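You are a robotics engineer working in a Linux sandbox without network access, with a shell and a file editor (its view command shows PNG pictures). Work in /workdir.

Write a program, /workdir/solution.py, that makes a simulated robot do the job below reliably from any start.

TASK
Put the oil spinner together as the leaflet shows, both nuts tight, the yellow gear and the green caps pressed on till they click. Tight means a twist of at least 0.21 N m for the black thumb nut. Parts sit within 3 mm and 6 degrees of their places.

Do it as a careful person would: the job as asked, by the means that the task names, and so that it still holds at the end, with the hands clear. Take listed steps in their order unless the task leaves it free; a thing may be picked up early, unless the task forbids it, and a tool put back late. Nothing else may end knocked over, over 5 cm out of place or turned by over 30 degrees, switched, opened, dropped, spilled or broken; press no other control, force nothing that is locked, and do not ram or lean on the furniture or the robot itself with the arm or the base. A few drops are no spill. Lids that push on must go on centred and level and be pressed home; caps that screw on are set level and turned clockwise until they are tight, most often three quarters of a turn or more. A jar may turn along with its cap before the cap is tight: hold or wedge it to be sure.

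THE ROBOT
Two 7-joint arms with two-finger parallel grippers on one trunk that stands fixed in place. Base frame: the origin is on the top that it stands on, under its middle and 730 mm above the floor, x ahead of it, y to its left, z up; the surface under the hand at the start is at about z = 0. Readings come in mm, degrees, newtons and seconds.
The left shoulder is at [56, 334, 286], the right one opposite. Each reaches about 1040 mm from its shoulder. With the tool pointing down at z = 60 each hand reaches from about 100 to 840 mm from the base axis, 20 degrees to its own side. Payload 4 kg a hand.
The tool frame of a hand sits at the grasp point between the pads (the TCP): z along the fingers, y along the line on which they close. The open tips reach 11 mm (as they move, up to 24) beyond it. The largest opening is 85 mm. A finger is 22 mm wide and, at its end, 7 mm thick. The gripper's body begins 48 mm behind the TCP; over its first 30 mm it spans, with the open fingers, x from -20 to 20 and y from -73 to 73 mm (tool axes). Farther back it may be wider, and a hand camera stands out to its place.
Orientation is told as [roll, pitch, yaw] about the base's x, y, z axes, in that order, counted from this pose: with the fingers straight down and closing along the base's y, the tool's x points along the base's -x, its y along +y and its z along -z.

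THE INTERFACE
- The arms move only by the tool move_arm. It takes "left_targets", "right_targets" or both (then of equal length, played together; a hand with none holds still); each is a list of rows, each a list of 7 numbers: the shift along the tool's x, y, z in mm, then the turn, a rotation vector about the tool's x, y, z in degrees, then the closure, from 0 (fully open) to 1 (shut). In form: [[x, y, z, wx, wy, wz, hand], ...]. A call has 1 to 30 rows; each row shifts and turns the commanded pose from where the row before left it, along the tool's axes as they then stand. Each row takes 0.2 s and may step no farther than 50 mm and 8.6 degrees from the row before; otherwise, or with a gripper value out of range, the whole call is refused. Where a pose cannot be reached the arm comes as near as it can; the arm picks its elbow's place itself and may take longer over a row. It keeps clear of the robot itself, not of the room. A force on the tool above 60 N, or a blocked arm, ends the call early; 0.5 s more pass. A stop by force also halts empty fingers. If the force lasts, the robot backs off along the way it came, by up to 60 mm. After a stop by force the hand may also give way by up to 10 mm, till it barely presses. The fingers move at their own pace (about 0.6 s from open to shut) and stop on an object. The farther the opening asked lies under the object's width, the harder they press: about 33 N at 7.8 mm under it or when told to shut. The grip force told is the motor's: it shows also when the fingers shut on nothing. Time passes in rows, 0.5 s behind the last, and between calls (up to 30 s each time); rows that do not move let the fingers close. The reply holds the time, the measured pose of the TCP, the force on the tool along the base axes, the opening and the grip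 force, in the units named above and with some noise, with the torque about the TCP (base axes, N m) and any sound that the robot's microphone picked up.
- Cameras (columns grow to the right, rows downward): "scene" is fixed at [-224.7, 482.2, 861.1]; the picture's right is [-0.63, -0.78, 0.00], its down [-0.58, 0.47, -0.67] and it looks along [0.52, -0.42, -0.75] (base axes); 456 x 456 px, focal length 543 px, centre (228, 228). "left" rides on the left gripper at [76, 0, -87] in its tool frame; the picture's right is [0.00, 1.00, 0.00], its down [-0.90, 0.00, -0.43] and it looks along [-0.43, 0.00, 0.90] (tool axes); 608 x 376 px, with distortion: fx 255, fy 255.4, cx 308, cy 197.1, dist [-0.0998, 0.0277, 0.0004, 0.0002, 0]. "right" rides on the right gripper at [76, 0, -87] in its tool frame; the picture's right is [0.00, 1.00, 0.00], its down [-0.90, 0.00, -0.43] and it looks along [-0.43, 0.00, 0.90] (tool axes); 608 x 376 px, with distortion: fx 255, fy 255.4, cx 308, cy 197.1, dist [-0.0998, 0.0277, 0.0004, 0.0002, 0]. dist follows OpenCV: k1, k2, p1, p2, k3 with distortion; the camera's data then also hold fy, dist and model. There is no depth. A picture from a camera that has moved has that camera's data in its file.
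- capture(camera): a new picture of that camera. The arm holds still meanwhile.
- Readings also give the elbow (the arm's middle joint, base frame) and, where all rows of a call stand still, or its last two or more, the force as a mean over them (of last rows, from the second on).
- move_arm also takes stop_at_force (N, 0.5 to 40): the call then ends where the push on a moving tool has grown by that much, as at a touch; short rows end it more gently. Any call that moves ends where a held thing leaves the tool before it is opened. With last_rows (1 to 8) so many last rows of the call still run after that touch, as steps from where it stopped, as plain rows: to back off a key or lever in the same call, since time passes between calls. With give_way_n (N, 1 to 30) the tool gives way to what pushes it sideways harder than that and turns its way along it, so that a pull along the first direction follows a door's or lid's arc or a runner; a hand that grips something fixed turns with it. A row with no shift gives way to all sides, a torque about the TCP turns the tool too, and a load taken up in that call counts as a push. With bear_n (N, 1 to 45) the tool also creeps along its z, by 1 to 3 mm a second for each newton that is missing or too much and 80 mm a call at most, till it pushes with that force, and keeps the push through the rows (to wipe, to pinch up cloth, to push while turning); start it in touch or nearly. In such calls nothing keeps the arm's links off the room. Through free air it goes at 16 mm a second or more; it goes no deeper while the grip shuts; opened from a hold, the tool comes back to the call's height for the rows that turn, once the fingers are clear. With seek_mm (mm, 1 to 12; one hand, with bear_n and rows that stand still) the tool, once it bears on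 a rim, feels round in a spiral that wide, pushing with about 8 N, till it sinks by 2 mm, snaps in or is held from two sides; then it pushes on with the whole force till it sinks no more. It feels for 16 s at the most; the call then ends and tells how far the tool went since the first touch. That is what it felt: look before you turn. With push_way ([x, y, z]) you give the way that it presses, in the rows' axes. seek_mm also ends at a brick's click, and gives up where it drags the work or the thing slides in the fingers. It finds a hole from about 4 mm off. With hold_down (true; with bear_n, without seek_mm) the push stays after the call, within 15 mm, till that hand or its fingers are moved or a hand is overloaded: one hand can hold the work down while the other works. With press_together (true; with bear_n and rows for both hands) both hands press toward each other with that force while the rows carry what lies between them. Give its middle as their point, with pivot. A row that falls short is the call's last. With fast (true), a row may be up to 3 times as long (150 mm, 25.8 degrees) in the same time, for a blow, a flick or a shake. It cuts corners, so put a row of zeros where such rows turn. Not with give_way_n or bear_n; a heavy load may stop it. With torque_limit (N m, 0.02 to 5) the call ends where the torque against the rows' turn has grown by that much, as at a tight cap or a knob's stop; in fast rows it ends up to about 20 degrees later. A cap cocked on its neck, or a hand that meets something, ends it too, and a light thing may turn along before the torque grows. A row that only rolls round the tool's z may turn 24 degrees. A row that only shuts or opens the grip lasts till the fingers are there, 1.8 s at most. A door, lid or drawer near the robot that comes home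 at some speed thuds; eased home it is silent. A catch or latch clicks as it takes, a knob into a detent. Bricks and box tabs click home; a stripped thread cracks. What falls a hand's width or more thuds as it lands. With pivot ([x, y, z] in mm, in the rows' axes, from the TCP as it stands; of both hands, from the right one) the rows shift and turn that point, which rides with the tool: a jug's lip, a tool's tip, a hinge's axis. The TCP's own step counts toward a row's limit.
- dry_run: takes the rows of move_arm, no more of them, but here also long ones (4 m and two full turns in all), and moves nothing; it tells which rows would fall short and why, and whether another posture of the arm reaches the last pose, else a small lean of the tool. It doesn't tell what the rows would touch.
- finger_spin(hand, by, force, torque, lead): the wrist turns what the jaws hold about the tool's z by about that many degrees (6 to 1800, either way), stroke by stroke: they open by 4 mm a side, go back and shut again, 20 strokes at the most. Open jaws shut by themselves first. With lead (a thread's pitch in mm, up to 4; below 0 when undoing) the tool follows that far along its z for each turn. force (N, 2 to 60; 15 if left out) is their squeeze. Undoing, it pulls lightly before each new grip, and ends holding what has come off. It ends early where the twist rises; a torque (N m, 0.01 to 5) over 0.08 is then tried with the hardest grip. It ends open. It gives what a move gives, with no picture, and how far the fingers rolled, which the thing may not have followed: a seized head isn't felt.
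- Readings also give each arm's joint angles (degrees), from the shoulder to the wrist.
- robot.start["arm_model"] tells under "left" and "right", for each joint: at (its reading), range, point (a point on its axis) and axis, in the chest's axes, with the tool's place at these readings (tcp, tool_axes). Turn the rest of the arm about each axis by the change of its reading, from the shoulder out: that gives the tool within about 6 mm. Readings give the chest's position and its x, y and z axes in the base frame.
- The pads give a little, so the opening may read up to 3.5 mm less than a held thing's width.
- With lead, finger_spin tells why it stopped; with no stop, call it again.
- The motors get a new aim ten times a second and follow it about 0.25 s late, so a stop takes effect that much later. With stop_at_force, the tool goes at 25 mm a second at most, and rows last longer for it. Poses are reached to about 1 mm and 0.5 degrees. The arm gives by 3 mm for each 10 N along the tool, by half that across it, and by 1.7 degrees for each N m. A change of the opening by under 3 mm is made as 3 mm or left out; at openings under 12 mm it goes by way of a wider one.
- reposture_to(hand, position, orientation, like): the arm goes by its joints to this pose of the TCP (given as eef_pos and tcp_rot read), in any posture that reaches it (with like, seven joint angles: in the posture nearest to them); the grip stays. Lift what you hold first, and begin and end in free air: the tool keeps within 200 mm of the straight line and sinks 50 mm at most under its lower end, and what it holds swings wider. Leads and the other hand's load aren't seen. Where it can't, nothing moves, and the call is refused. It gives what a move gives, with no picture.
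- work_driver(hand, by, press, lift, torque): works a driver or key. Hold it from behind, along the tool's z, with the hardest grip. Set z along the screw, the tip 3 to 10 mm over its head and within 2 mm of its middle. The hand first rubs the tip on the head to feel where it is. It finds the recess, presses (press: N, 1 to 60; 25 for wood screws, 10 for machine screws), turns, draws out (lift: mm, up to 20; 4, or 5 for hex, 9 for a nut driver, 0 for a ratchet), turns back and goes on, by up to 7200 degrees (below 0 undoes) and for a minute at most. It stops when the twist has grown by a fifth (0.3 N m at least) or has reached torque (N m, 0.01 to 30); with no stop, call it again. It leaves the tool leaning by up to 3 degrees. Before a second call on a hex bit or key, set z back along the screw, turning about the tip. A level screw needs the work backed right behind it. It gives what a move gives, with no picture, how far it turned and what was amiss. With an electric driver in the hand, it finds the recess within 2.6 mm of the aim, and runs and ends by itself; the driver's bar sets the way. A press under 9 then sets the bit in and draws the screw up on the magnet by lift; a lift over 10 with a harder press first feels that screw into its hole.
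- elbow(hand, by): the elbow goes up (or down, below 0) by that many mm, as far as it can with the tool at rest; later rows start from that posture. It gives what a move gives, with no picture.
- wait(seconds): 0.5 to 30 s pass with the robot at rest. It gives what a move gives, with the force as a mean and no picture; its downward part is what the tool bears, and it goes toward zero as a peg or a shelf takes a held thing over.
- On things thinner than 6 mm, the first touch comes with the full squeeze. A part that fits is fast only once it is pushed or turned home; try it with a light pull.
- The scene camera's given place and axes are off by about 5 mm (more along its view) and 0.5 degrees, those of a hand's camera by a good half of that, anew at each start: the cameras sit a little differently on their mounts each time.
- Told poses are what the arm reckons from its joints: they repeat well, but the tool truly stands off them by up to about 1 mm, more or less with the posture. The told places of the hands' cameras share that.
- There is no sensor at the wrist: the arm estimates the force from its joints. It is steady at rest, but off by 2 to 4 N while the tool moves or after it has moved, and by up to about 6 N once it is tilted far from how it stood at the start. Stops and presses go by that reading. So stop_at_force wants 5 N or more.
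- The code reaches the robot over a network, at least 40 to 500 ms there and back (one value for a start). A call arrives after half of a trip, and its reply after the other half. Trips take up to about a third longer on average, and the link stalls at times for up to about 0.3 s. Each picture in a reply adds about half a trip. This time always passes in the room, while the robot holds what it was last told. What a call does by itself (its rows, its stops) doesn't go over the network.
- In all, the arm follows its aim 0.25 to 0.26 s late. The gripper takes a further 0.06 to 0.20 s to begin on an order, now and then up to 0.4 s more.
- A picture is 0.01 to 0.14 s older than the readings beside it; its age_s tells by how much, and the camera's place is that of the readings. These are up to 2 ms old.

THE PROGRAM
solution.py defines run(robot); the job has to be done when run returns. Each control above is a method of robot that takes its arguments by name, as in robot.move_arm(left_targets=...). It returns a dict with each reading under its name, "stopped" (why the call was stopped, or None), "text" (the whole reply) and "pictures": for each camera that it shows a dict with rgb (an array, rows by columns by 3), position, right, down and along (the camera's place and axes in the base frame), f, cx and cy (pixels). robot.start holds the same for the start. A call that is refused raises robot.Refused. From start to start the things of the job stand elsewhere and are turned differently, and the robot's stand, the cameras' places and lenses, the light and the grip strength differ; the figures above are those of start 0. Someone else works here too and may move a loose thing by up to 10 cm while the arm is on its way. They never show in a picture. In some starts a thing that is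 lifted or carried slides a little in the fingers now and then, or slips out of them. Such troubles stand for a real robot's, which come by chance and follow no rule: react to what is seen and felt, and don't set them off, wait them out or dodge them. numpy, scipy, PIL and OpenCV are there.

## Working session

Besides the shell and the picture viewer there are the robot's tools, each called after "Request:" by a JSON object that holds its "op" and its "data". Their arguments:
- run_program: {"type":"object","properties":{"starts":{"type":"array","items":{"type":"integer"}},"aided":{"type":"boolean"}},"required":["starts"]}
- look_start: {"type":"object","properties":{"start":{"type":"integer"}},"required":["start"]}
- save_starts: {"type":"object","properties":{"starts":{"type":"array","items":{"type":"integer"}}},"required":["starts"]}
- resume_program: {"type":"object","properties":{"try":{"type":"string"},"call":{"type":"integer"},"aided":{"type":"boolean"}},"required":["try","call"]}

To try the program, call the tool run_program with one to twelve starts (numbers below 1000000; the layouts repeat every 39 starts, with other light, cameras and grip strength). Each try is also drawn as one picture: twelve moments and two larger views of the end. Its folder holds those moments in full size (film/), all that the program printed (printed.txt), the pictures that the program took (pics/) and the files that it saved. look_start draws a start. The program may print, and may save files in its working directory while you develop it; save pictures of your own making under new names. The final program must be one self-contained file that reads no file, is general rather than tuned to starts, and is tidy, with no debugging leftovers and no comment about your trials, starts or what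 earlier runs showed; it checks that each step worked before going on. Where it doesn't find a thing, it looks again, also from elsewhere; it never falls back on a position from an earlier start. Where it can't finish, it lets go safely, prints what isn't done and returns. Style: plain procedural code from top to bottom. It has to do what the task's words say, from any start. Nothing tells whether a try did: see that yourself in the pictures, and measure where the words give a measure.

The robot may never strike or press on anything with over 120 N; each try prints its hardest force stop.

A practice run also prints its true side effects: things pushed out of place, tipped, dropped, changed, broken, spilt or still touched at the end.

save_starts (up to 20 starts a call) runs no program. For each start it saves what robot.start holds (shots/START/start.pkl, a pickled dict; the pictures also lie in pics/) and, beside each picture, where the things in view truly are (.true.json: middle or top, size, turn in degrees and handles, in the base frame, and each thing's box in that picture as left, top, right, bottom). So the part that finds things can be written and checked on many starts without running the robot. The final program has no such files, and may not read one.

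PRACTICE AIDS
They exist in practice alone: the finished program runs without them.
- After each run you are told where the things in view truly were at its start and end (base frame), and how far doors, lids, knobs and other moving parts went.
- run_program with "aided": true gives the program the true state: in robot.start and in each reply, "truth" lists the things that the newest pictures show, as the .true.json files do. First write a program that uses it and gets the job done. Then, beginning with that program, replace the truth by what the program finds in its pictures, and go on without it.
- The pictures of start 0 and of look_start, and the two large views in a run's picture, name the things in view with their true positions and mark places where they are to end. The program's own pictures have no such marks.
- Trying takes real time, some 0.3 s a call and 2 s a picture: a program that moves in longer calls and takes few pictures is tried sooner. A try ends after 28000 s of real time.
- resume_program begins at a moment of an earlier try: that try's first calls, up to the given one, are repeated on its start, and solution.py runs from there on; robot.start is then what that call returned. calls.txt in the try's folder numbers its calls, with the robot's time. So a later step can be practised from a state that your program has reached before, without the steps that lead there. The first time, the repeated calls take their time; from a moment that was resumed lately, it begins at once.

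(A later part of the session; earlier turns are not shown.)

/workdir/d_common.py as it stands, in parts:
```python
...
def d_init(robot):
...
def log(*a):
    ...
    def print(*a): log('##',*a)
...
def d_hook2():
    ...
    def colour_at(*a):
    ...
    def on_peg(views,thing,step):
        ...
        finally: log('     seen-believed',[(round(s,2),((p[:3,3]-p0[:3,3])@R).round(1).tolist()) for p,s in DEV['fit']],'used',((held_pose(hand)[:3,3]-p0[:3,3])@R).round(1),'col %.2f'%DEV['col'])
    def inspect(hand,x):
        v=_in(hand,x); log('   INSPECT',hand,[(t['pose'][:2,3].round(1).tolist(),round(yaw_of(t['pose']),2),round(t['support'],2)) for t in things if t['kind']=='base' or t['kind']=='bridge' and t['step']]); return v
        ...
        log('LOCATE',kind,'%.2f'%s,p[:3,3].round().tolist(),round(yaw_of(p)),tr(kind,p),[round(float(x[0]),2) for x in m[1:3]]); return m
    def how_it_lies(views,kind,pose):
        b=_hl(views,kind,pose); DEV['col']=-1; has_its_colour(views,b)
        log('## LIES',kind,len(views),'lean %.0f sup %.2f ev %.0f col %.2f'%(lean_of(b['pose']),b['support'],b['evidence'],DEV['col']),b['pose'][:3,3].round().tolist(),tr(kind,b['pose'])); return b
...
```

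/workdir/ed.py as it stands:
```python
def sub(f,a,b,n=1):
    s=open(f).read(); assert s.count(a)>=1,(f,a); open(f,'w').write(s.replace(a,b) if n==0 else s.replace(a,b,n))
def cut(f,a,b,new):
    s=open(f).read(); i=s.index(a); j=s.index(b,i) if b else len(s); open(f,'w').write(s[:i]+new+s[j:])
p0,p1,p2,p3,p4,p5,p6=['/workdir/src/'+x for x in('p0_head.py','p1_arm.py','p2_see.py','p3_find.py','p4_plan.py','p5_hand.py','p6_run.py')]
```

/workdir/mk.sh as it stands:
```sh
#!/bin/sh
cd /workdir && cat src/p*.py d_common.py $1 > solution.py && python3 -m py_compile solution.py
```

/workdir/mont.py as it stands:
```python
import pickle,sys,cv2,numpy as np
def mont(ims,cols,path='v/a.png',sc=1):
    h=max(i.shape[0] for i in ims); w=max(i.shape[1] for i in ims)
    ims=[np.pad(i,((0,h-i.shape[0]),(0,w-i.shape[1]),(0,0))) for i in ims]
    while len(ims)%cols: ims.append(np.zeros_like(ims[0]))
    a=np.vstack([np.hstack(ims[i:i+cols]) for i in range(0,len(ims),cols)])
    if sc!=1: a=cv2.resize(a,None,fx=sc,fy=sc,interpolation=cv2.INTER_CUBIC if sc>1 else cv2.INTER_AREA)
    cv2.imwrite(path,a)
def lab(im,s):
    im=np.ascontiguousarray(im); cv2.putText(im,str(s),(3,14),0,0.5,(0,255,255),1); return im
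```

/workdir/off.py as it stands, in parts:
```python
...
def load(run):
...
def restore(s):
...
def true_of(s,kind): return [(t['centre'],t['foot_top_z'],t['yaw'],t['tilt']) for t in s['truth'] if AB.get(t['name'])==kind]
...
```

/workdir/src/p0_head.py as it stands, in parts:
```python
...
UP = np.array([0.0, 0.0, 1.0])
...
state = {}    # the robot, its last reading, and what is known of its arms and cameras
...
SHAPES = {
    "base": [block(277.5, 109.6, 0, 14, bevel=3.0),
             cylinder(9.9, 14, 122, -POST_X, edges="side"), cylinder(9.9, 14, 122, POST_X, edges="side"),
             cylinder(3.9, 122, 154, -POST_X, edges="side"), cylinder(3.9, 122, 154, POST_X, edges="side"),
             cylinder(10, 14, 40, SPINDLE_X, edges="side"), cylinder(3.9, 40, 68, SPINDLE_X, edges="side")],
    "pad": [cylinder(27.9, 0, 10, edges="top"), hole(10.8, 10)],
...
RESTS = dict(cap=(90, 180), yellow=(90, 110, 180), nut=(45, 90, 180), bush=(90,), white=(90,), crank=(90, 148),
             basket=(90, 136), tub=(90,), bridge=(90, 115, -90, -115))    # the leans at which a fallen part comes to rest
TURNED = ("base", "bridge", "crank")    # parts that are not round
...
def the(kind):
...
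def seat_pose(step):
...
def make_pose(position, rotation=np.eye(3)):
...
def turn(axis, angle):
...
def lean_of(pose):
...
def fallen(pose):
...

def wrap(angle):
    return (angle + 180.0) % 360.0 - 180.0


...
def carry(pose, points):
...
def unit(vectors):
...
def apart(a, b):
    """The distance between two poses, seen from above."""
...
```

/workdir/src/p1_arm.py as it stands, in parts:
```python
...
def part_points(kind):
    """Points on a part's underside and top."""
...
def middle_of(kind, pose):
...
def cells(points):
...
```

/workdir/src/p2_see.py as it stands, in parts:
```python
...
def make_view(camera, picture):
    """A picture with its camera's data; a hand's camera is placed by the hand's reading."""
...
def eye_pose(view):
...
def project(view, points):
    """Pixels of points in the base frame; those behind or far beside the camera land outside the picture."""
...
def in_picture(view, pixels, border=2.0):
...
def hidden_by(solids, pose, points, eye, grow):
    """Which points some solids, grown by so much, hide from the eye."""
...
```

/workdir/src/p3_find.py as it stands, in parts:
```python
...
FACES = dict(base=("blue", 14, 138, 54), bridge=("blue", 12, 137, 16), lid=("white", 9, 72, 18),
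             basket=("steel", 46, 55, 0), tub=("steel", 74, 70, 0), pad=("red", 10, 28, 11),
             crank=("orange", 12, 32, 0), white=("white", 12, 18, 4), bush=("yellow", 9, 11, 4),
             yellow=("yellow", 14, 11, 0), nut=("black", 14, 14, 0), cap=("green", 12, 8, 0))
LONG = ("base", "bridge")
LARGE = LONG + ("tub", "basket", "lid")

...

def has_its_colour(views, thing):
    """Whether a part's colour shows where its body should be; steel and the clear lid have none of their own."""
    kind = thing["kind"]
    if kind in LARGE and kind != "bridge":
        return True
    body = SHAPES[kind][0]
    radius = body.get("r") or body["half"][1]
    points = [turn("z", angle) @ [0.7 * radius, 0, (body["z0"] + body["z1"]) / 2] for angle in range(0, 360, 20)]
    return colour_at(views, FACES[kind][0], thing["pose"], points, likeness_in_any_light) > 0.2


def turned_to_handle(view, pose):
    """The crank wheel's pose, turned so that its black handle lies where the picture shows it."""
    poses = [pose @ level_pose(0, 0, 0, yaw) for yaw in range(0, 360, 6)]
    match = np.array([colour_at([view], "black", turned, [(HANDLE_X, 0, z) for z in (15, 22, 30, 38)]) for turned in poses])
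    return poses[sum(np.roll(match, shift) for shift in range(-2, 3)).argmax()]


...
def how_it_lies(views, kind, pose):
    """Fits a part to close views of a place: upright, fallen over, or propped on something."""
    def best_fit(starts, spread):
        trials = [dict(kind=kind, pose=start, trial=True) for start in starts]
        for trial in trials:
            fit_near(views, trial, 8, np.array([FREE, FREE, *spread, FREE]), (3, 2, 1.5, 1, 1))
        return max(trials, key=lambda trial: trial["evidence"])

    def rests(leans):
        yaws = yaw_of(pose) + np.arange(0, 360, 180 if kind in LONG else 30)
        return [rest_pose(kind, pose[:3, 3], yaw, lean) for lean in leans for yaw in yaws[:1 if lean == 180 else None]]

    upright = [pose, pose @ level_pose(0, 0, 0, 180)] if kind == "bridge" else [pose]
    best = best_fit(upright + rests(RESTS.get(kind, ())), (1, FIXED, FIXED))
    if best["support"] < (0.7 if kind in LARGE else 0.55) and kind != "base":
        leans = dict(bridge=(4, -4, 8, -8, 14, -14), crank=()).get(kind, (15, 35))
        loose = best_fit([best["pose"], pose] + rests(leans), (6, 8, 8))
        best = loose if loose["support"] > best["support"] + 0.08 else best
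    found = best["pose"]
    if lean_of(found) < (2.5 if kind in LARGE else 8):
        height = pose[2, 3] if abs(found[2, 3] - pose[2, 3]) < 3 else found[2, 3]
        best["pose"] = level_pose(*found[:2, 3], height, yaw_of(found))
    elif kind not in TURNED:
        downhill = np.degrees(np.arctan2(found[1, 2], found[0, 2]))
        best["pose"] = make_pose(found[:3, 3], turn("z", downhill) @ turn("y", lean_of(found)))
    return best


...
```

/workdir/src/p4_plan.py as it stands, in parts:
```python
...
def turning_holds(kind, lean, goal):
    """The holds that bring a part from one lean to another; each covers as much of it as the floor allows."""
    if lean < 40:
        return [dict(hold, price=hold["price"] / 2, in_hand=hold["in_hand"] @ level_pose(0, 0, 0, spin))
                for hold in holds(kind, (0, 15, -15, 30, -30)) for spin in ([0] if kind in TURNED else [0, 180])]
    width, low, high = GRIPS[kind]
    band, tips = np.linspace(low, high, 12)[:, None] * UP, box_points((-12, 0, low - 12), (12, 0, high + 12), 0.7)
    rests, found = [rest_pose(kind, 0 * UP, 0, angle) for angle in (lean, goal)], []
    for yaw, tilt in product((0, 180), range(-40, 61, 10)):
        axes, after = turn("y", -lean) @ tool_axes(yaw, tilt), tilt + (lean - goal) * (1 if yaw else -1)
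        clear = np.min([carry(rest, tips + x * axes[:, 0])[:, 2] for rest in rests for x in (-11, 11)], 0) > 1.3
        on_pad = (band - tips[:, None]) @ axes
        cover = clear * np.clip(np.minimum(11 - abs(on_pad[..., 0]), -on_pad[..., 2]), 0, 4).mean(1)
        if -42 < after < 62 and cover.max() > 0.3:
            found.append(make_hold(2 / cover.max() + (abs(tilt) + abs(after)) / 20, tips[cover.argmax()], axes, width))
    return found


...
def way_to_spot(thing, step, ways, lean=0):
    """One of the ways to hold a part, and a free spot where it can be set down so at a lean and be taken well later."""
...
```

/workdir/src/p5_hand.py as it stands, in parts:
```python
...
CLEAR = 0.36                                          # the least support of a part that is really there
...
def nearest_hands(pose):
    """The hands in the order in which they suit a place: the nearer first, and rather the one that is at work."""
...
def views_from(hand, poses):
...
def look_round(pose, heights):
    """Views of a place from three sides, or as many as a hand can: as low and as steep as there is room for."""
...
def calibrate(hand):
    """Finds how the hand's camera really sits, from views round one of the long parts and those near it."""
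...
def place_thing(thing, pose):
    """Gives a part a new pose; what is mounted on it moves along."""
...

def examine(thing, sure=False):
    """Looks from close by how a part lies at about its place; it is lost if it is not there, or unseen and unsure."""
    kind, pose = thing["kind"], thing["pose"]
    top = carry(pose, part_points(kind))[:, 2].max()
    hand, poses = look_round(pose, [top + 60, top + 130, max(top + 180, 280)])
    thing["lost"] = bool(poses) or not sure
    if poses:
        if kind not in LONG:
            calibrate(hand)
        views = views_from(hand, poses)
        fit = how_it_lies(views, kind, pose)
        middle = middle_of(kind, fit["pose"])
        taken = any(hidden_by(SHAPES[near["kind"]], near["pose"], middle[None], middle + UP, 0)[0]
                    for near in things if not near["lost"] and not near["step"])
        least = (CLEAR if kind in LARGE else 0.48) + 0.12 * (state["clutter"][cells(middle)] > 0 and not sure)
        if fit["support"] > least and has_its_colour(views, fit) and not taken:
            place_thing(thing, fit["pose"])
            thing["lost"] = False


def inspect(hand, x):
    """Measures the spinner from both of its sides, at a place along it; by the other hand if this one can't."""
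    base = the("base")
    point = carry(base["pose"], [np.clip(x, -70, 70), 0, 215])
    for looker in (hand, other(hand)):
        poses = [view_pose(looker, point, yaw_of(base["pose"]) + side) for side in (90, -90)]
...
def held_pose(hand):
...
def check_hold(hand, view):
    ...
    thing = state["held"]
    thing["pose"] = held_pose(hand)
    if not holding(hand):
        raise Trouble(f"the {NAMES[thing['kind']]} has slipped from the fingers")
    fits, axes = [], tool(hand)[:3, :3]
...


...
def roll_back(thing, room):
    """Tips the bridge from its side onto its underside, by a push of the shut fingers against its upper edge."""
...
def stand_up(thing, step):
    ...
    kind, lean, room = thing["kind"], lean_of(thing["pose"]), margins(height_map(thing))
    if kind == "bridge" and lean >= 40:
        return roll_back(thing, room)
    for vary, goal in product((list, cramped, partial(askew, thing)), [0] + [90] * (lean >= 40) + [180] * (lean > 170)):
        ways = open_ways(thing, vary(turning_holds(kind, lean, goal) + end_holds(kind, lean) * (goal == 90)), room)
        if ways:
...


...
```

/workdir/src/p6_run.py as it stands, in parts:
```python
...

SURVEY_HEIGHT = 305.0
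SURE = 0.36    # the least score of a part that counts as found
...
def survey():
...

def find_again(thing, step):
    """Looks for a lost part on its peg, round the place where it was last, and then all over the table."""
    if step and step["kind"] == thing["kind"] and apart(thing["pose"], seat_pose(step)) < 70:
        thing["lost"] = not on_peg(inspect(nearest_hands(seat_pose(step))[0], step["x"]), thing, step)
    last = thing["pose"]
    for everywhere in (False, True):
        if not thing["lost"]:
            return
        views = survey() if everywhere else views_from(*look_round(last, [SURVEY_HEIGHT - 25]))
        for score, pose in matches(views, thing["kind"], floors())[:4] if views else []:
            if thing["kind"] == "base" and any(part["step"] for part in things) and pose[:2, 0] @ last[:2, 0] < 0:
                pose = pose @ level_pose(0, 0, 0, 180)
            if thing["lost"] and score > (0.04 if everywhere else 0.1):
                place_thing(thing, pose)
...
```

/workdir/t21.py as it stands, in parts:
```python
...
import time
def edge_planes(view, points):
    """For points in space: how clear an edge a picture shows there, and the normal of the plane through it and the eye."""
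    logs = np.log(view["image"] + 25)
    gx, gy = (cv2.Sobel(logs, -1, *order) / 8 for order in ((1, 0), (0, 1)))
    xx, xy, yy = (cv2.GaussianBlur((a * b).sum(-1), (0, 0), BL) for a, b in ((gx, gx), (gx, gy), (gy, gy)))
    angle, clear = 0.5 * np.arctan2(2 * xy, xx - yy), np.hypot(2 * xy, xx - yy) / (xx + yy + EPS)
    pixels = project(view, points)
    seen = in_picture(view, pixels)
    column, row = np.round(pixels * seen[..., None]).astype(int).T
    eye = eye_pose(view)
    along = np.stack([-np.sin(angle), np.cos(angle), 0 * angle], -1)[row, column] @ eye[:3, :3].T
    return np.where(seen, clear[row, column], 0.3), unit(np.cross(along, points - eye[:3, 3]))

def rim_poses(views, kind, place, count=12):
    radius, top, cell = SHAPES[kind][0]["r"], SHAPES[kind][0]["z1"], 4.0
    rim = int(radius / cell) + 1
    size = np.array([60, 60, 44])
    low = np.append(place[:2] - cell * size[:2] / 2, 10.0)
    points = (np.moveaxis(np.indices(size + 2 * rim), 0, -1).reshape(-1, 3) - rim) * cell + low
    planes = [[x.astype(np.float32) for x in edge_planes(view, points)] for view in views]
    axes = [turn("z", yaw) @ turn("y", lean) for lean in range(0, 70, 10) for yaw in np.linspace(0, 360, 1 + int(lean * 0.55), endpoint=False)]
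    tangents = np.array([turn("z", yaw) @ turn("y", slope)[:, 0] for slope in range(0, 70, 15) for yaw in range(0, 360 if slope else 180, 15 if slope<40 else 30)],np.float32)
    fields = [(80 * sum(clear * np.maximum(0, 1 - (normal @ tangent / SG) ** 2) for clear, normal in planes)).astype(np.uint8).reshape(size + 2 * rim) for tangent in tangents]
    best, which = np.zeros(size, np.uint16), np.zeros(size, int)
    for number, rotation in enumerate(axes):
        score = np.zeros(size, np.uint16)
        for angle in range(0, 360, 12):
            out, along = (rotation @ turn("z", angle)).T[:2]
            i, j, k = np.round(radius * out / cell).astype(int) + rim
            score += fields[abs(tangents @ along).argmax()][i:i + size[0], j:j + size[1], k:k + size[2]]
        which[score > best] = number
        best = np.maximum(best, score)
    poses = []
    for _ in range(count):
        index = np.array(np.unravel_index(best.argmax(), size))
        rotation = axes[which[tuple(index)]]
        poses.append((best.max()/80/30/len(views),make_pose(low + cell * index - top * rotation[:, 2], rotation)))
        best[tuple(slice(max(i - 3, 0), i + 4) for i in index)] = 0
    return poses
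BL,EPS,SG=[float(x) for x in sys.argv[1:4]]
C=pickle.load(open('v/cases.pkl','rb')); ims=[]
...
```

View /workdir/v/a.png

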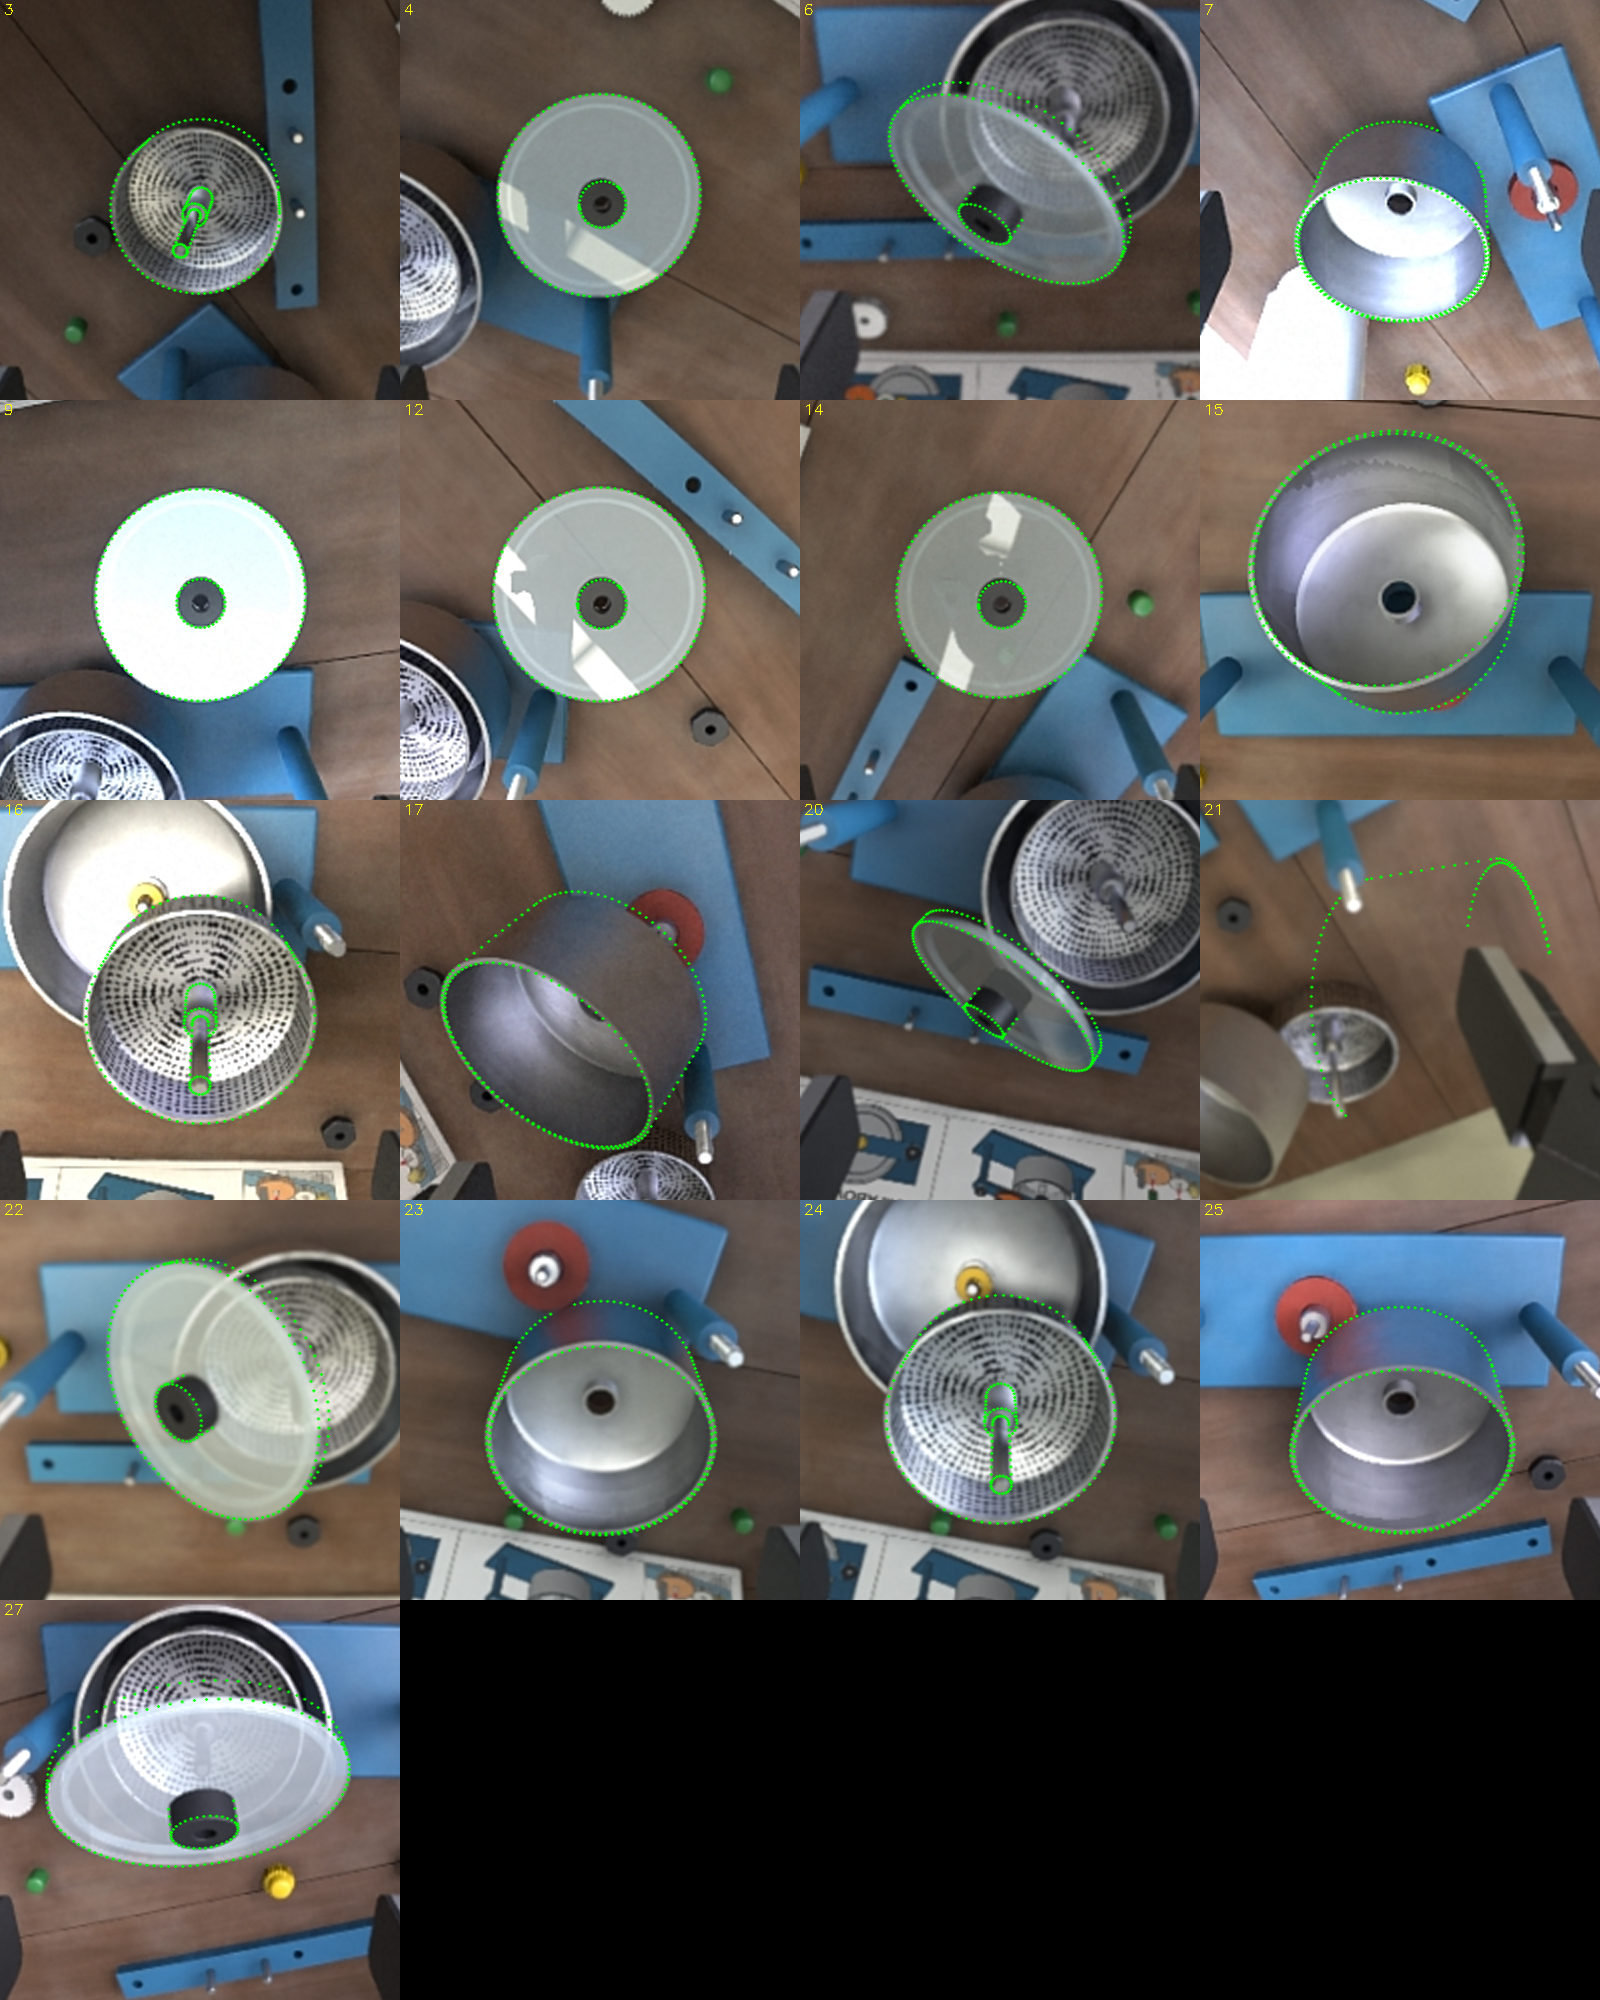

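```bash
cd /workdir; cat > t22.py <<'EOF'
from off import *
for run in ('runs/040_start215','runs/040_start216'):
    S=pickle.load(open(run+'/shots.pkl','rb')); last=None
    for s in S:
        for t in s['truth'] or []:
            if t['name']=='leaflet':
                c=np.array(t['centre'])
                if last is None or np.linalg.norm(c-last)>3: print(run,s['n'],s['tag'],s['hand'],s['r'][s['hand']+'_eef_pos'],c,t['yaw'],t['tilt'],t.get('size'))
                last=c
EOF
python3 t22.py; grep -n "force on the tool passed\|blocked" runs/040_start21[56]/log.txt | cut -c1-220
```

```text
runs/040_start215 12 views_from left [370.3, 280.8, 320.7] [630.   2. 133.] -90.0 0 [420.0, 193.0, 265.0]
runs/040_start215 75 views_from right [427.0, -656.3, 305.1] [ 639. -680.  133.] -90.0 0 [420.0, 193.0, 265.0]
runs/040_start215 81 views_from left [444.9, 44.8, 146.8] [630.   2. 133.] -90.0 0 [420.0, 193.0, 265.0]
runs/040_start215 362 views_from right [603.1, -190.4, 203.9] [636.   2. 133.] -89.0 0 [420.0, 193.0, 265.0]
runs/040_start215 370 views_from right [609.6, -234.7, 203.8] [639.  -1. 133.] -88.0 0 [420.0, 193.0, 265.0]
runs/040_start215 374 views_from right [636.9, -199.7, 204.2] [635.  30. 133.] -87.0 0 [420.0, 193.0, 265.0]
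runs/040_start215 436 views_from right [435.6, -675.0, 305.3] [ 653. -708.  133.] -90.0 0 [420.0, 193.0, 265.0]
runs/040_start215 448 views_from right [409.1, -131.6, 305.0] [635.  30. 133.] -87.0 0 [420.0, 193.0, 265.0]
runs/040_start215 617 views_from right [437.3, -679.1, 306.4] [ 649. -763.  133.] -90.0 0 [420.0, 193.0, 265.0]
runs/040_start215 627 views_from right [322.1, -130.5, 305.0] [635.  30. 133.] -87.0 0 [420.0, 193.0, 265.0]
runs/040_start215 961 views_from right [427.2, -668.2, 304.0] [ 649. -763.  133.] -90.0 0 [420.0, 193.0, 265.0]
runs/040_start215 972 views_from right [407.2, -132.0, 304.6] [635.  30. 133.] -87.0 0 [420.0, 193.0, 265.0]
runs/040_start215 1144 views_from right [424.0, -673.8, 304.8] [ 649. -763.  133.] -90.0 0 [420.0, 193.0, 265.0]
runs/040_start215 1155 views_from right [586.9, -187.3, 303.9] [635.  30. 133.] -87.0 0 [420.0, 193.0, 265.0]
runs/040_start215 1167 views_from right [563.3, -606.9, 160.6] [ 649. -763.  133.] -90.0 0 [420.0, 193.0, 265.0]
runs/040_start215 1178 views_from right [268.5, 48.5, 186.4] [635.  30. 133.] -87.0 0 [420.0, 193.0, 265.0]
runs/040_start215 1349 views_from right [560.1, -590.6, 228.5] [ 649. -763.  133.] -90.0 0 [420.0, 193.0, 265.0]
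runs/040_start215 1365 views_from left [542.9, 193.6, 229.3] [637.  30. 133.] -87.0 0 [420.0, 193.0, 265.0]
runs/040_start215 1503 views_from right [560.3, -595.1, 229.6] [ 649. -763.  133.] -90.0 0 [420.0, 193.0, 265.0]
runs/040_start215 1518 views_from left [547.3, 226.6, 159.3] [637.  30. 133.] -87.0 0 [420.0, 193.0, 265.0]
runs/040_start215 1535 views_from left [569.0, 238.1, 160.2] [640.  32. 133.] -88.0 0 [420.0, 193.0, 265.0]
runs/040_start215 1699 views_from right [567.3, -593.7, 280.2] [ 649. -763.  133.] -90.0 0 [420.0, 193.0, 265.0]
runs/040_start215 1710 views_from left [579.9, 238.9, 160.3] [646.  32. 133.] -89.0 0 [420.0, 193.0, 265.0]
runs/040_start216 6 views_from left [370.5, 280.7, 320.3] [584. 210. 133.] -90.0 0 [420.0, 193.0, 265.0]
runs/040_start216 60 views_from right [436.8, -592.2, 305.3] [ 589. -480.  133.] -90.0 0 [420.0, 193.0, 265.0]
runs/040_start216 72 views_from right [375.9, 190.5, 148.1] [584. 210. 133.] -90.0 0 [420.0, 193.0, 265.0]
runs/040_start216 563 views_from right [540.6, -314.0, 203.6] [ 591. -478.  133.] -91.0 0 [420.0, 193.0, 265.0]
runs/040_start216 574 views_from left [543.1, 366.9, 204.2] [584. 210. 133.] -90.0 0 [420.0, 193.0, 265.0]
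runs/040_start216 730 views_from right [540.4, -314.1, 204.0] [ 591. -478.  133.] -91.0 0 [420.0, 193.0, 265.0]
runs/040_start216 742 views_from left [540.9, 365.9, 203.6] [584. 210. 133.] -90.0 0 [420.0, 193.0, 265.0]
runs/040_start216 868 views_from right [505.2, -575.0, 304.1] [ 591. -478.  133.] -91.0 0 [420.0, 193.0, 265.0]
runs/040_start216 894 views_from left [303.4, 473.4, 138.2] [584. 210. 133.] -90.0 0 [420.0, 193.0, 265.0]
runs/040_start216 955 views_from right [562.3, -300.1, 280.0] [ 596. -478.  133.] -92.0 0 [420.0, 193.0, 265.0]
runs/040_start216 996 views_from left [369.8, 280.4, 319.8] [584. 210. 133.] -90.0 0 [420.0, 193.0, 265.0]
runs/040_start216 1090 views_from right [530.2, -308.8, 280.4] [ 596. -478.  133.] -92.0 0 [420.0, 193.0, 265.0]
runs/040_start216 1135 views_from left [370.2, 279.9, 319.8] [584. 210. 133.] -90.0 0 [420.0, 193.0, 265.0]
runs/040_start216 1220 views_from right [525.4, -321.3, 279.5] [ 597. -482.  133.] -92.0 0 [420.0, 193.0, 265.0]
runs/040_start216 1259 views_from right [544.8, -2.2, 204.6] [584. 210. 133.] -90.0 0 [420.0, 193.0, 265.0]
runs/040_start216 1265 views_from right [566.3, -38.2, 204.1] [588. 206. 133.] -88.0 0 [420.0, 193.0, 265.0]
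runs/040_start216 1269 views_from right [582.3, 2.6, 204.1] [584. 231. 133.] -88.0 0 [420.0, 193.0, 265.0]
runs/040_start216 1392 views_from right [530.5, -405.5, 203.1] [ 583. -597.  133.] -84.0 0 [420.0, 193.0, 265.0]
runs/040_start216/log.txt:95:940 t1749 follow/travel r [542.6, -261.7, 151.5] F [-2.1, 1.3, 2.9] op 85.6 0.4  ['stops so far: 1, the hardest at 71 N', 'stopped in row 1 (right hand): the force on the tool passed its limi
runs/040_start216/log.txt:96:## steel tub: the right hand did not arrive (stopped in row 1 (right hand): the force on the tool passed its limit at 71 N (the readings are from after the stop); the commanded pose is now th
```

```bash
cd /workdir; cat > e1.py <<'EOF'
from ed import *
sub(p0,'''basket=(90, 136), tub=(90,), bridge=(90, 115, -90, -115))    # the leans at which a fallen part comes to rest''',
 '''basket=(90, 136), bridge=(90, 115, -90, -115))    # the leans at which a part that tips over comes to rest''')
sub(p3,'''LARGE = LONG + ("tub", "basket", "lid")''','''RIMMED = ("tub", "basket", "lid")
LARGE = LONG + RIMMED''')
cut(p3,'def has_its_colour','def turned_to_handle','''def has_its_colour(views, thing):
    """Whether a part's colour shows where its body should be, or the lid's black hub; steel has none of its own."""
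    kind = thing["kind"]
    if kind in ("base", "tub", "basket"):
        return True
    body, colour, least = (SHAPES[kind][1], "black", 0.5) if kind == "lid" else (SHAPES[kind][0], FACES[kind][0], 0.2)
    radius, height = body.get("r") or body["half"][1], body["z1"] if kind == "lid" else (body["z0"] + body["z1"]) / 2
    points = [turn("z", angle) @ [0.7 * radius, 0, height] for angle in range(0, 360, 20)]
    return colour_at(views, colour, thing["pose"], points, likeness_in_any_light) > least


''')
sub(p3,'''def how_it_lies(''','''def edge_planes(view, points):
    """For points in space: how clear an edge a picture shows there, and the normal of its plane through the eye."""
    logs, eye = np.log(view["image"] + 25), eye_pose(view)
    dx, dy = (cv2.Sobel(logs, -1, *order) / 8 for order in ((1, 0), (0, 1)))
    xx, xy, yy = (cv2.GaussianBlur((a * b).sum(-1), (0, 0), 1.5) for a, b in ((dx, dx), (dx, dy), (dy, dy)))
    angle, clear = 0.5 * np.arctan2(2 * xy, xx - yy), np.hypot(2 * xy, xx - yy) / (xx + yy + 0.001)
    pixels = project(view, points)
    seen = in_picture(view, pixels)
    column, row = np.round(pixels * seen[:, None]).astype(int).T
    along = np.stack([-np.sin(angle), np.cos(angle), 0 * angle], -1)[row, column] @ eye[:3, :3].T
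    normals = unit(np.cross(along, points - eye[:3, 3]))
    return np.where(seen, clear[row, column], 0.3).astype(np.float32), normals.astype(np.float32)


def rim_poses(views, kind, place):
    """The poses at which a large round part's rim meets most edges, at any height and lean in the space round a place."""
    radius, top, cell, size = SHAPES[kind][0]["r"], SHAPES[kind][0]["z1"], 4.0, np.array([70, 70, 54])
    low, border = np.append(place[:2] - cell * size[:2] / 2, 10.0), int(radius / cell) + 1
    points = low + cell * (np.indices(size + 2 * border).reshape(3, -1).T - border)
    planes = [edge_planes(view, points) for view in views]
    tangents = np.array([turn("z", yaw) @ turn("y", slope)[:, 0] for slope in range(0, 70, 15)
                         for yaw in range(0, 360 if slope else 180, 15 if slope < 40 else 30)], np.float32)
    fields = [(80 * sum(clear * np.maximum(0, 1 - (normals @ tangent / 0.3) ** 2) for clear, normals in planes))
              .astype(np.uint8).reshape(size + 2 * border) for tangent in tangents]
    leans = [turn("z", yaw) @ turn("y", lean) for lean in range(0, 70, 10)
             for yaw in np.linspace(0, 360, 1 + int(0.55 * lean), endpoint=False)]
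    best, which = np.zeros(size, np.uint16), np.zeros(size, int)
    for number, axes in enumerate(leans):
        score = np.zeros(size, np.uint16)
        for angle in range(0, 360, 12):
            out, along, _ = (axes @ turn("z", angle)).T
            corner = np.round(radius * out / cell).astype(int) + border
            score += fields[abs(tangents @ along).argmax()][tuple(map(slice, corner, corner + size))]
        score *= low[2] + cell * np.arange(size[2]) > top * axes[2, 2] - radius * axes[2, 0] - 10
        which[score > best], best = number, np.maximum(best, score)
    poses = []
    while len(poses) < 12:
        index = np.array(np.unravel_index(best.argmax(), size))
        axes = leans[which[tuple(index)]]
        poses.append(make_pose(low + cell * index - top * axes[:, 2], axes))
        best[tuple(map(slice, np.maximum(index - 3, 0), index + 4))] = 0
    return [pose for pose in poses if has_its_colour(views, dict(kind=kind, pose=pose))]


def how_it_lies(''')
sub(p3,'"""Fits a part to close views of a place: upright','"""Fits a part to views round a place: upright')
sub(p3,'''        loose = best_fit([best["pose"], pose] + rests(leans), (6, 8, 8))
''','''        propped = rim_poses(views, kind, pose[:3, 3]) if kind in RIMMED else rests(leans)
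        loose = best_fit([best["pose"], pose] + propped, (6, 8, 8))
''')
sub(p4,'''    if lean < 40:
        return [dict(hold''','''    if not tipped(kind, lean):
        return [dict(hold''')
sub(p0,'''def wrap(''','''def tipped(kind, lean):
    """Whether a part lies on its side or top at that lean, rather than propped."""
    return lean >= 40 and kind in RESTS


def wrap(''')
sub(p5,'''    if kind == "bridge" and lean >= 40:
        return roll_back(thing, room)
    for vary, goal in product((list, cramped, partial(askew, thing)), [0] + [90] * (lean >= 40) + [180] * (lean > 170)):''',
'''    if kind == "bridge" and tipped(kind, lean):
        return roll_back(thing, room)
    goals = [0] + [90] * tipped(kind, lean) + [180] * (lean > 170)
    for vary, goal in product((list, cramped, partial(askew, thing)), goals):''')
sub(p5,'''            thing["pose"] = held_pose(hand)
            try:
                spot = way_to_spot(thing, step, [thing["way"]], 90 * round(lean_of(thing["pose"]) / 90))[1]''',
'''            thing["pose"], lean = held_pose(hand), lean_of(held_pose(hand))
            try:
                spot = way_to_spot(thing, step, [thing["way"]], 90 * round(lean / 90) * tipped(thing["kind"], lean))[1]''')
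cut(p5,'def examine','def inspect','''def examine(thing, sure=False):
    """Looks how a part lies at about its place; it is lost if it is not there, or unseen and unsure.

    A large round part may be perched high on others, so the hand keeps well above it.
    """
    kind, pose = thing["kind"], thing["pose"]
    top = carry(pose, part_points(kind))[:, 2].max()
    hand, poses = look_round(pose, [HIGH_VIEW] if kind in RIMMED else [top + 60, top + 130, max(top + 180, HIGH_VIEW)])
    thing["lost"] = bool(poses) or not sure
    if poses:
        if kind not in LARGE:
            calibrate(hand)
        views = views_from(hand, poses)
        fit = how_it_lies(views, kind, pose)
        middle = middle_of(kind, fit["pose"])
        taken = any(hidden_by(SHAPES[near["kind"]], near["pose"], middle[None], middle + UP, 0)[0]
                    for near in things if not near["lost"] and not near["step"])
        least = CLEAR if kind in LARGE and fit["pose"][2, 3] == pose[2, 3] else 0.48
        least += 0.12 * (state["clutter"][cells(middle)] > 0 and not sure and kind not in RIMMED)
        if fit["support"] > least and has_its_colour(views, fit) and not taken:
            place_thing(thing, fit["pose"])
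            thing["lost"] = False


''')
sub(p6,'SURVEY_HEIGHT = 305.0','SURVEY_HEIGHT, HIGH_VIEW = 305.0, 280.0')
cut(p6,'def find_again','        for score, pose in matches','''def find_again(thing, step):
    """Looks for a lost part on its peg, round the place where it was last, and then all over the table."""
    if thing["kind"] in RIMMED and step:
        examine(thing)
    if step and step["kind"] == thing["kind"] and apart(thing["pose"], seat_pose(step)) < (70 if thing["lost"] else 4):
        if not fallen(thing["pose"]) and on_peg(inspect(nearest_hands(thing["pose"])[0], step["x"]), thing, step):
            thing["lost"] = False
    last = thing["pose"]
    for everywhere in (False, True):
        if not thing["lost"]:
            return
        views = survey() if everywhere else views_from(*look_round(last, [HIGH_VIEW]))
''')
EOF
python3 e1.py
cat > t23.py <<'EOF'
from off import *
import time
C=pickle.load(open('v/cases.pkl','rb')); ims=[]
d_init(types.SimpleNamespace(start=pickle.load(open('shots/0/start.pkl','rb'))))
for i,c in enumerate(C):
    k=c['kind']; t=true_of(c['shots'][0],k)[0]
    V=[]
    for s in c['shots']:
        state['reading']=s['r']; V.append(dict(make_view(s['hand'],s['pic']),rgb=s['pic']['rgb']))
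    restore(c['shots'][0]); th=the(k)
    t0=time.time(); b=how_it_lies(V,k,th['pose'])
    H=part_points(k)[:,2].max()
    pts=[turn("z", a) @ [11, 0, 26] for a in range(0, 360, 20)]
    print(i,k,t[3],'far %.0f'%np.hypot(*(th['pose'][:2,3]-t[0][:2])),'%.1fs'%(time.time()-t0),'err',(carry(b['pose'],[0,0,H/2])-t[0]).round(),'lean %.0f sup %.2f'%(lean_of(b['pose']),b['support']),'z %.1f'%b['pose'][2,3],has_its_colour(V,b),'%.2f'%colour_at(V,'black',b['pose'],pts,likeness_in_any_light) if k=='lid' else '')
import resource; print(resource.getrusage(0).ru_maxrss//1000)
EOF
python3 t23.py
```

```text
0 tub 2 far 11 2.7s err [-0. -1.  4.] lean 0 sup 0.59 z 17.0 True 
1 basket 0 far 1 4.7s err [-0. -0. -0.] lean 0 sup 0.58 z 0.0 True 
2 lid 0 far 0 0.1s err [-1. -0.  0.] lean 0 sup 0.82 z 0.0 True 0.98
3 basket 7 far 6 4.5s err [ 4. -2. -6.] lean 0 sup 0.60 z 0.0 True 
4 lid 8 far 1 2.4s err [-1.  0. -0.] lean 8 sup 0.81 z 8.7 True 0.99
5 basket 0 far 44 4.4s err [-0. -1.  0.] lean 0 sup 0.59 z 0.0 True 
6 lid 41 far 24 2.3s err [-1. -1. -1.] lean 39 sup 0.63 z 106.2 True 0.99
7 tub 7 far 17 2.4s err [ 1. -1. -1.] lean 6 sup 0.68 z 7.2 True 
8 basket 0 far 1 3.0s err [-1. -0.  0.] lean 0 sup 0.69 z 50.0 True 
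9 lid 7 far 21 2.3s err [ 0.  0. -1.] lean 7 sup 0.85 z 7.5 True 0.96
10 tub 0 far 1 2.4s err [1. 0. 0.] lean 0 sup 0.69 z 0.0 True 
11 basket 0 far 1 3.0s err [ -1. -29. -12.] lean 136 sup 0.55 z 124.5 True 
12 lid 7 far 21 2.3s err [ 0.  1. -1.] lean 6 sup 0.83 z 6.6 True 0.99
13 basket 0 far 3 4.3s err [-0. -1. -0.] lean 0 sup 0.65 z 0.0 True 
14 lid 7 far 2 2.3s err [ 0. -0.  1.] lean 7 sup 0.80 z 8.7 True 0.99
15 tub 32 far 52 2.3s err [-1.  0.  1.] lean 32 sup 0.58 z 37.1 True 
16 basket 0 far 2 3.9s err [ 1.  1. -4.] lean 0 sup 0.60 z 94.1 True 
17 tub 32 far 62 2.2s err [-0. -1. -1.] lean 31 sup 0.63 z 35.5 True 
18 tub 0 far 3 2.4s err [ 0.  0. -0.] lean 0 sup 0.64 z 0.0 True 
19 basket 0 far 1 4.4s err [-1.  1.  0.] lean 0 sup 0.62 z 0.0 True 
20 lid 50 far 57 2.4s err [0. 1. 1.] lean 50 sup 0.58 z 62.4 True 0.91
21 tub 24 far 261 2.3s err [ -70. -212.  108.] lean 62 sup 0.36 z 153.1 True 
22 lid 40 far 15 2.3s err [ 1. -1. -0.] lean 38 sup 0.60 z 106.7 True 0.99
23 tub 9 far 33 2.5s err [1. 0. 0.] lean 8 sup 0.64 z 10.5 True 
24 basket 0 far 1 4.4s err [ 0. -1. -4.] lean 0 sup 0.57 z 93.5 True 
25 tub 13 far 54 2.5s err [ 1. -0.  0.] lean 13 sup 0.63 z 16.1 True 
26 basket 0 far 2 4.2s err [-1. -1.  0.] lean 0 sup 0.63 z 0.0 True 
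27 lid 36 far 3 2.3s err [0. 0. 0.] lean 36 sup 0.68 z 134.0 True 1.00
431
```

```bash
cd /workdir; cat > e1.py <<'EOF'
from ed import *
sub(p3,'''    if best["support"] < (0.7 if kind in LARGE else 0.55) and kind != "base":''','''    if best["support"] < (0.75 if kind in LARGE else 0.55) and kind != "base":''')
sub(p3,'''        best = loose if loose["support"] > best["support"] + 0.08 else best''','''        best = loose if loose["support"] > best["support"] + (0.02 if kind in RIMMED else 0.08) else best''')
sub(p3,'''abs(found[2, 3] - pose[2, 3]) < 3 else''','''abs(found[2, 3] - pose[2, 3]) < (5 if kind in RIMMED else 3) else''')
EOF
python3 e1.py; python3 t23.py | cut -c1-80;  (echo "SEED=0; NEAR=(15,90); DROPS=dict(tub=1,basket=1,lid=1,bridge=1)"; cat x6.py) > x8.py; ./mk.sh x8.py
```

```text
0 tub 2 far 11 2.7s err [-0. -1.  4.] lean 0 sup 0.59 z 17.0 True 
1 basket 0 far 1 4.5s err [-0. -0. -0.] lean 0 sup 0.58 z 0.0 True 
2 lid 0 far 0 0.1s err [-1. -0.  0.] lean 0 sup 0.82 z 0.0 True 0.98
3 basket 7 far 6 4.6s err [-2. -0. -0.] lean 10 sup 0.63 z 6.4 True 
4 lid 8 far 1 2.7s err [-1.  0. -0.] lean 8 sup 0.81 z 8.7 True 0.99
5 basket 0 far 44 4.8s err [-0. -1.  0.] lean 0 sup 0.59 z 0.0 True 
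6 lid 41 far 24 2.7s err [-1. -1. -1.] lean 39 sup 0.63 z 106.2 True 0.99
7 tub 7 far 17 2.8s err [ 1. -1. -1.] lean 6 sup 0.68 z 7.2 True 
8 basket 0 far 1 3.4s err [-1. -0.  0.] lean 0 sup 0.69 z 50.0 True 
9 lid 7 far 21 2.5s err [ 0.  0. -1.] lean 7 sup 0.85 z 7.5 True 0.96
10 tub 0 far 1 2.6s err [1. 0. 0.] lean 0 sup 0.69 z 0.0 True 
11 basket 0 far 1 3.3s err [ 3. -0.  8.] lean 9 sup 0.59 z 58.7 True 
12 lid 7 far 21 2.5s err [ 0.  1. -1.] lean 6 sup 0.83 z 6.6 True 0.99
13 basket 0 far 3 4.2s err [-0. -1. -0.] lean 0 sup 0.65 z 0.0 True 
14 lid 7 far 2 2.2s err [ 0. -0.  1.] lean 7 sup 0.80 z 8.7 True 0.99
15 tub 32 far 52 2.2s err [-1.  0.  1.] lean 32 sup 0.58 z 37.1 True 
16 basket 0 far 2 4.2s err [ 1.  1. -4.] lean 0 sup 0.60 z 94.1 True 
17 tub 32 far 62 2.4s err [-0. -1. -1.] lean 31 sup 0.63 z 35.5 True 
18 tub 0 far 3 2.4s err [ 0.  0. -0.] lean 0 sup 0.64 z 0.0 True 
19 basket 0 far 1 4.3s err [-1.  1.  0.] lean 0 sup 0.62 z 0.0 True 
20 lid 50 far 57 2.2s err [0. 1. 1.] lean 50 sup 0.58 z 62.4 True 0.91
21 tub 24 far 261 2.3s err [ -70. -212.  108.] lean 62 sup 0.36 z 153.1 True 
22 lid 40 far 15 2.2s err [ 1. -1. -0.] lean 38 sup 0.60 z 106.7 True 0.99
23 tub 9 far 33 2.5s err [1. 0. 0.] lean 8 sup 0.64 z 10.5 True 
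24 basket 0 far 1 4.5s err [ 0. -1. -4.] lean 0 sup 0.57 z 93.5 True 
25 tub 13 far 54 2.7s err [ 1. -0.  0.] lean 13 sup 0.63 z 16.1 True 
26 basket 0 far 2 4.6s err [-1. -1.  0.] lean 0 sup 0.63 z 0.0 True 
27 lid 36 far 3 2.7s err [0. 0. 0.] lean 36 sup 0.68 z 134.0 True 1.00
441
```

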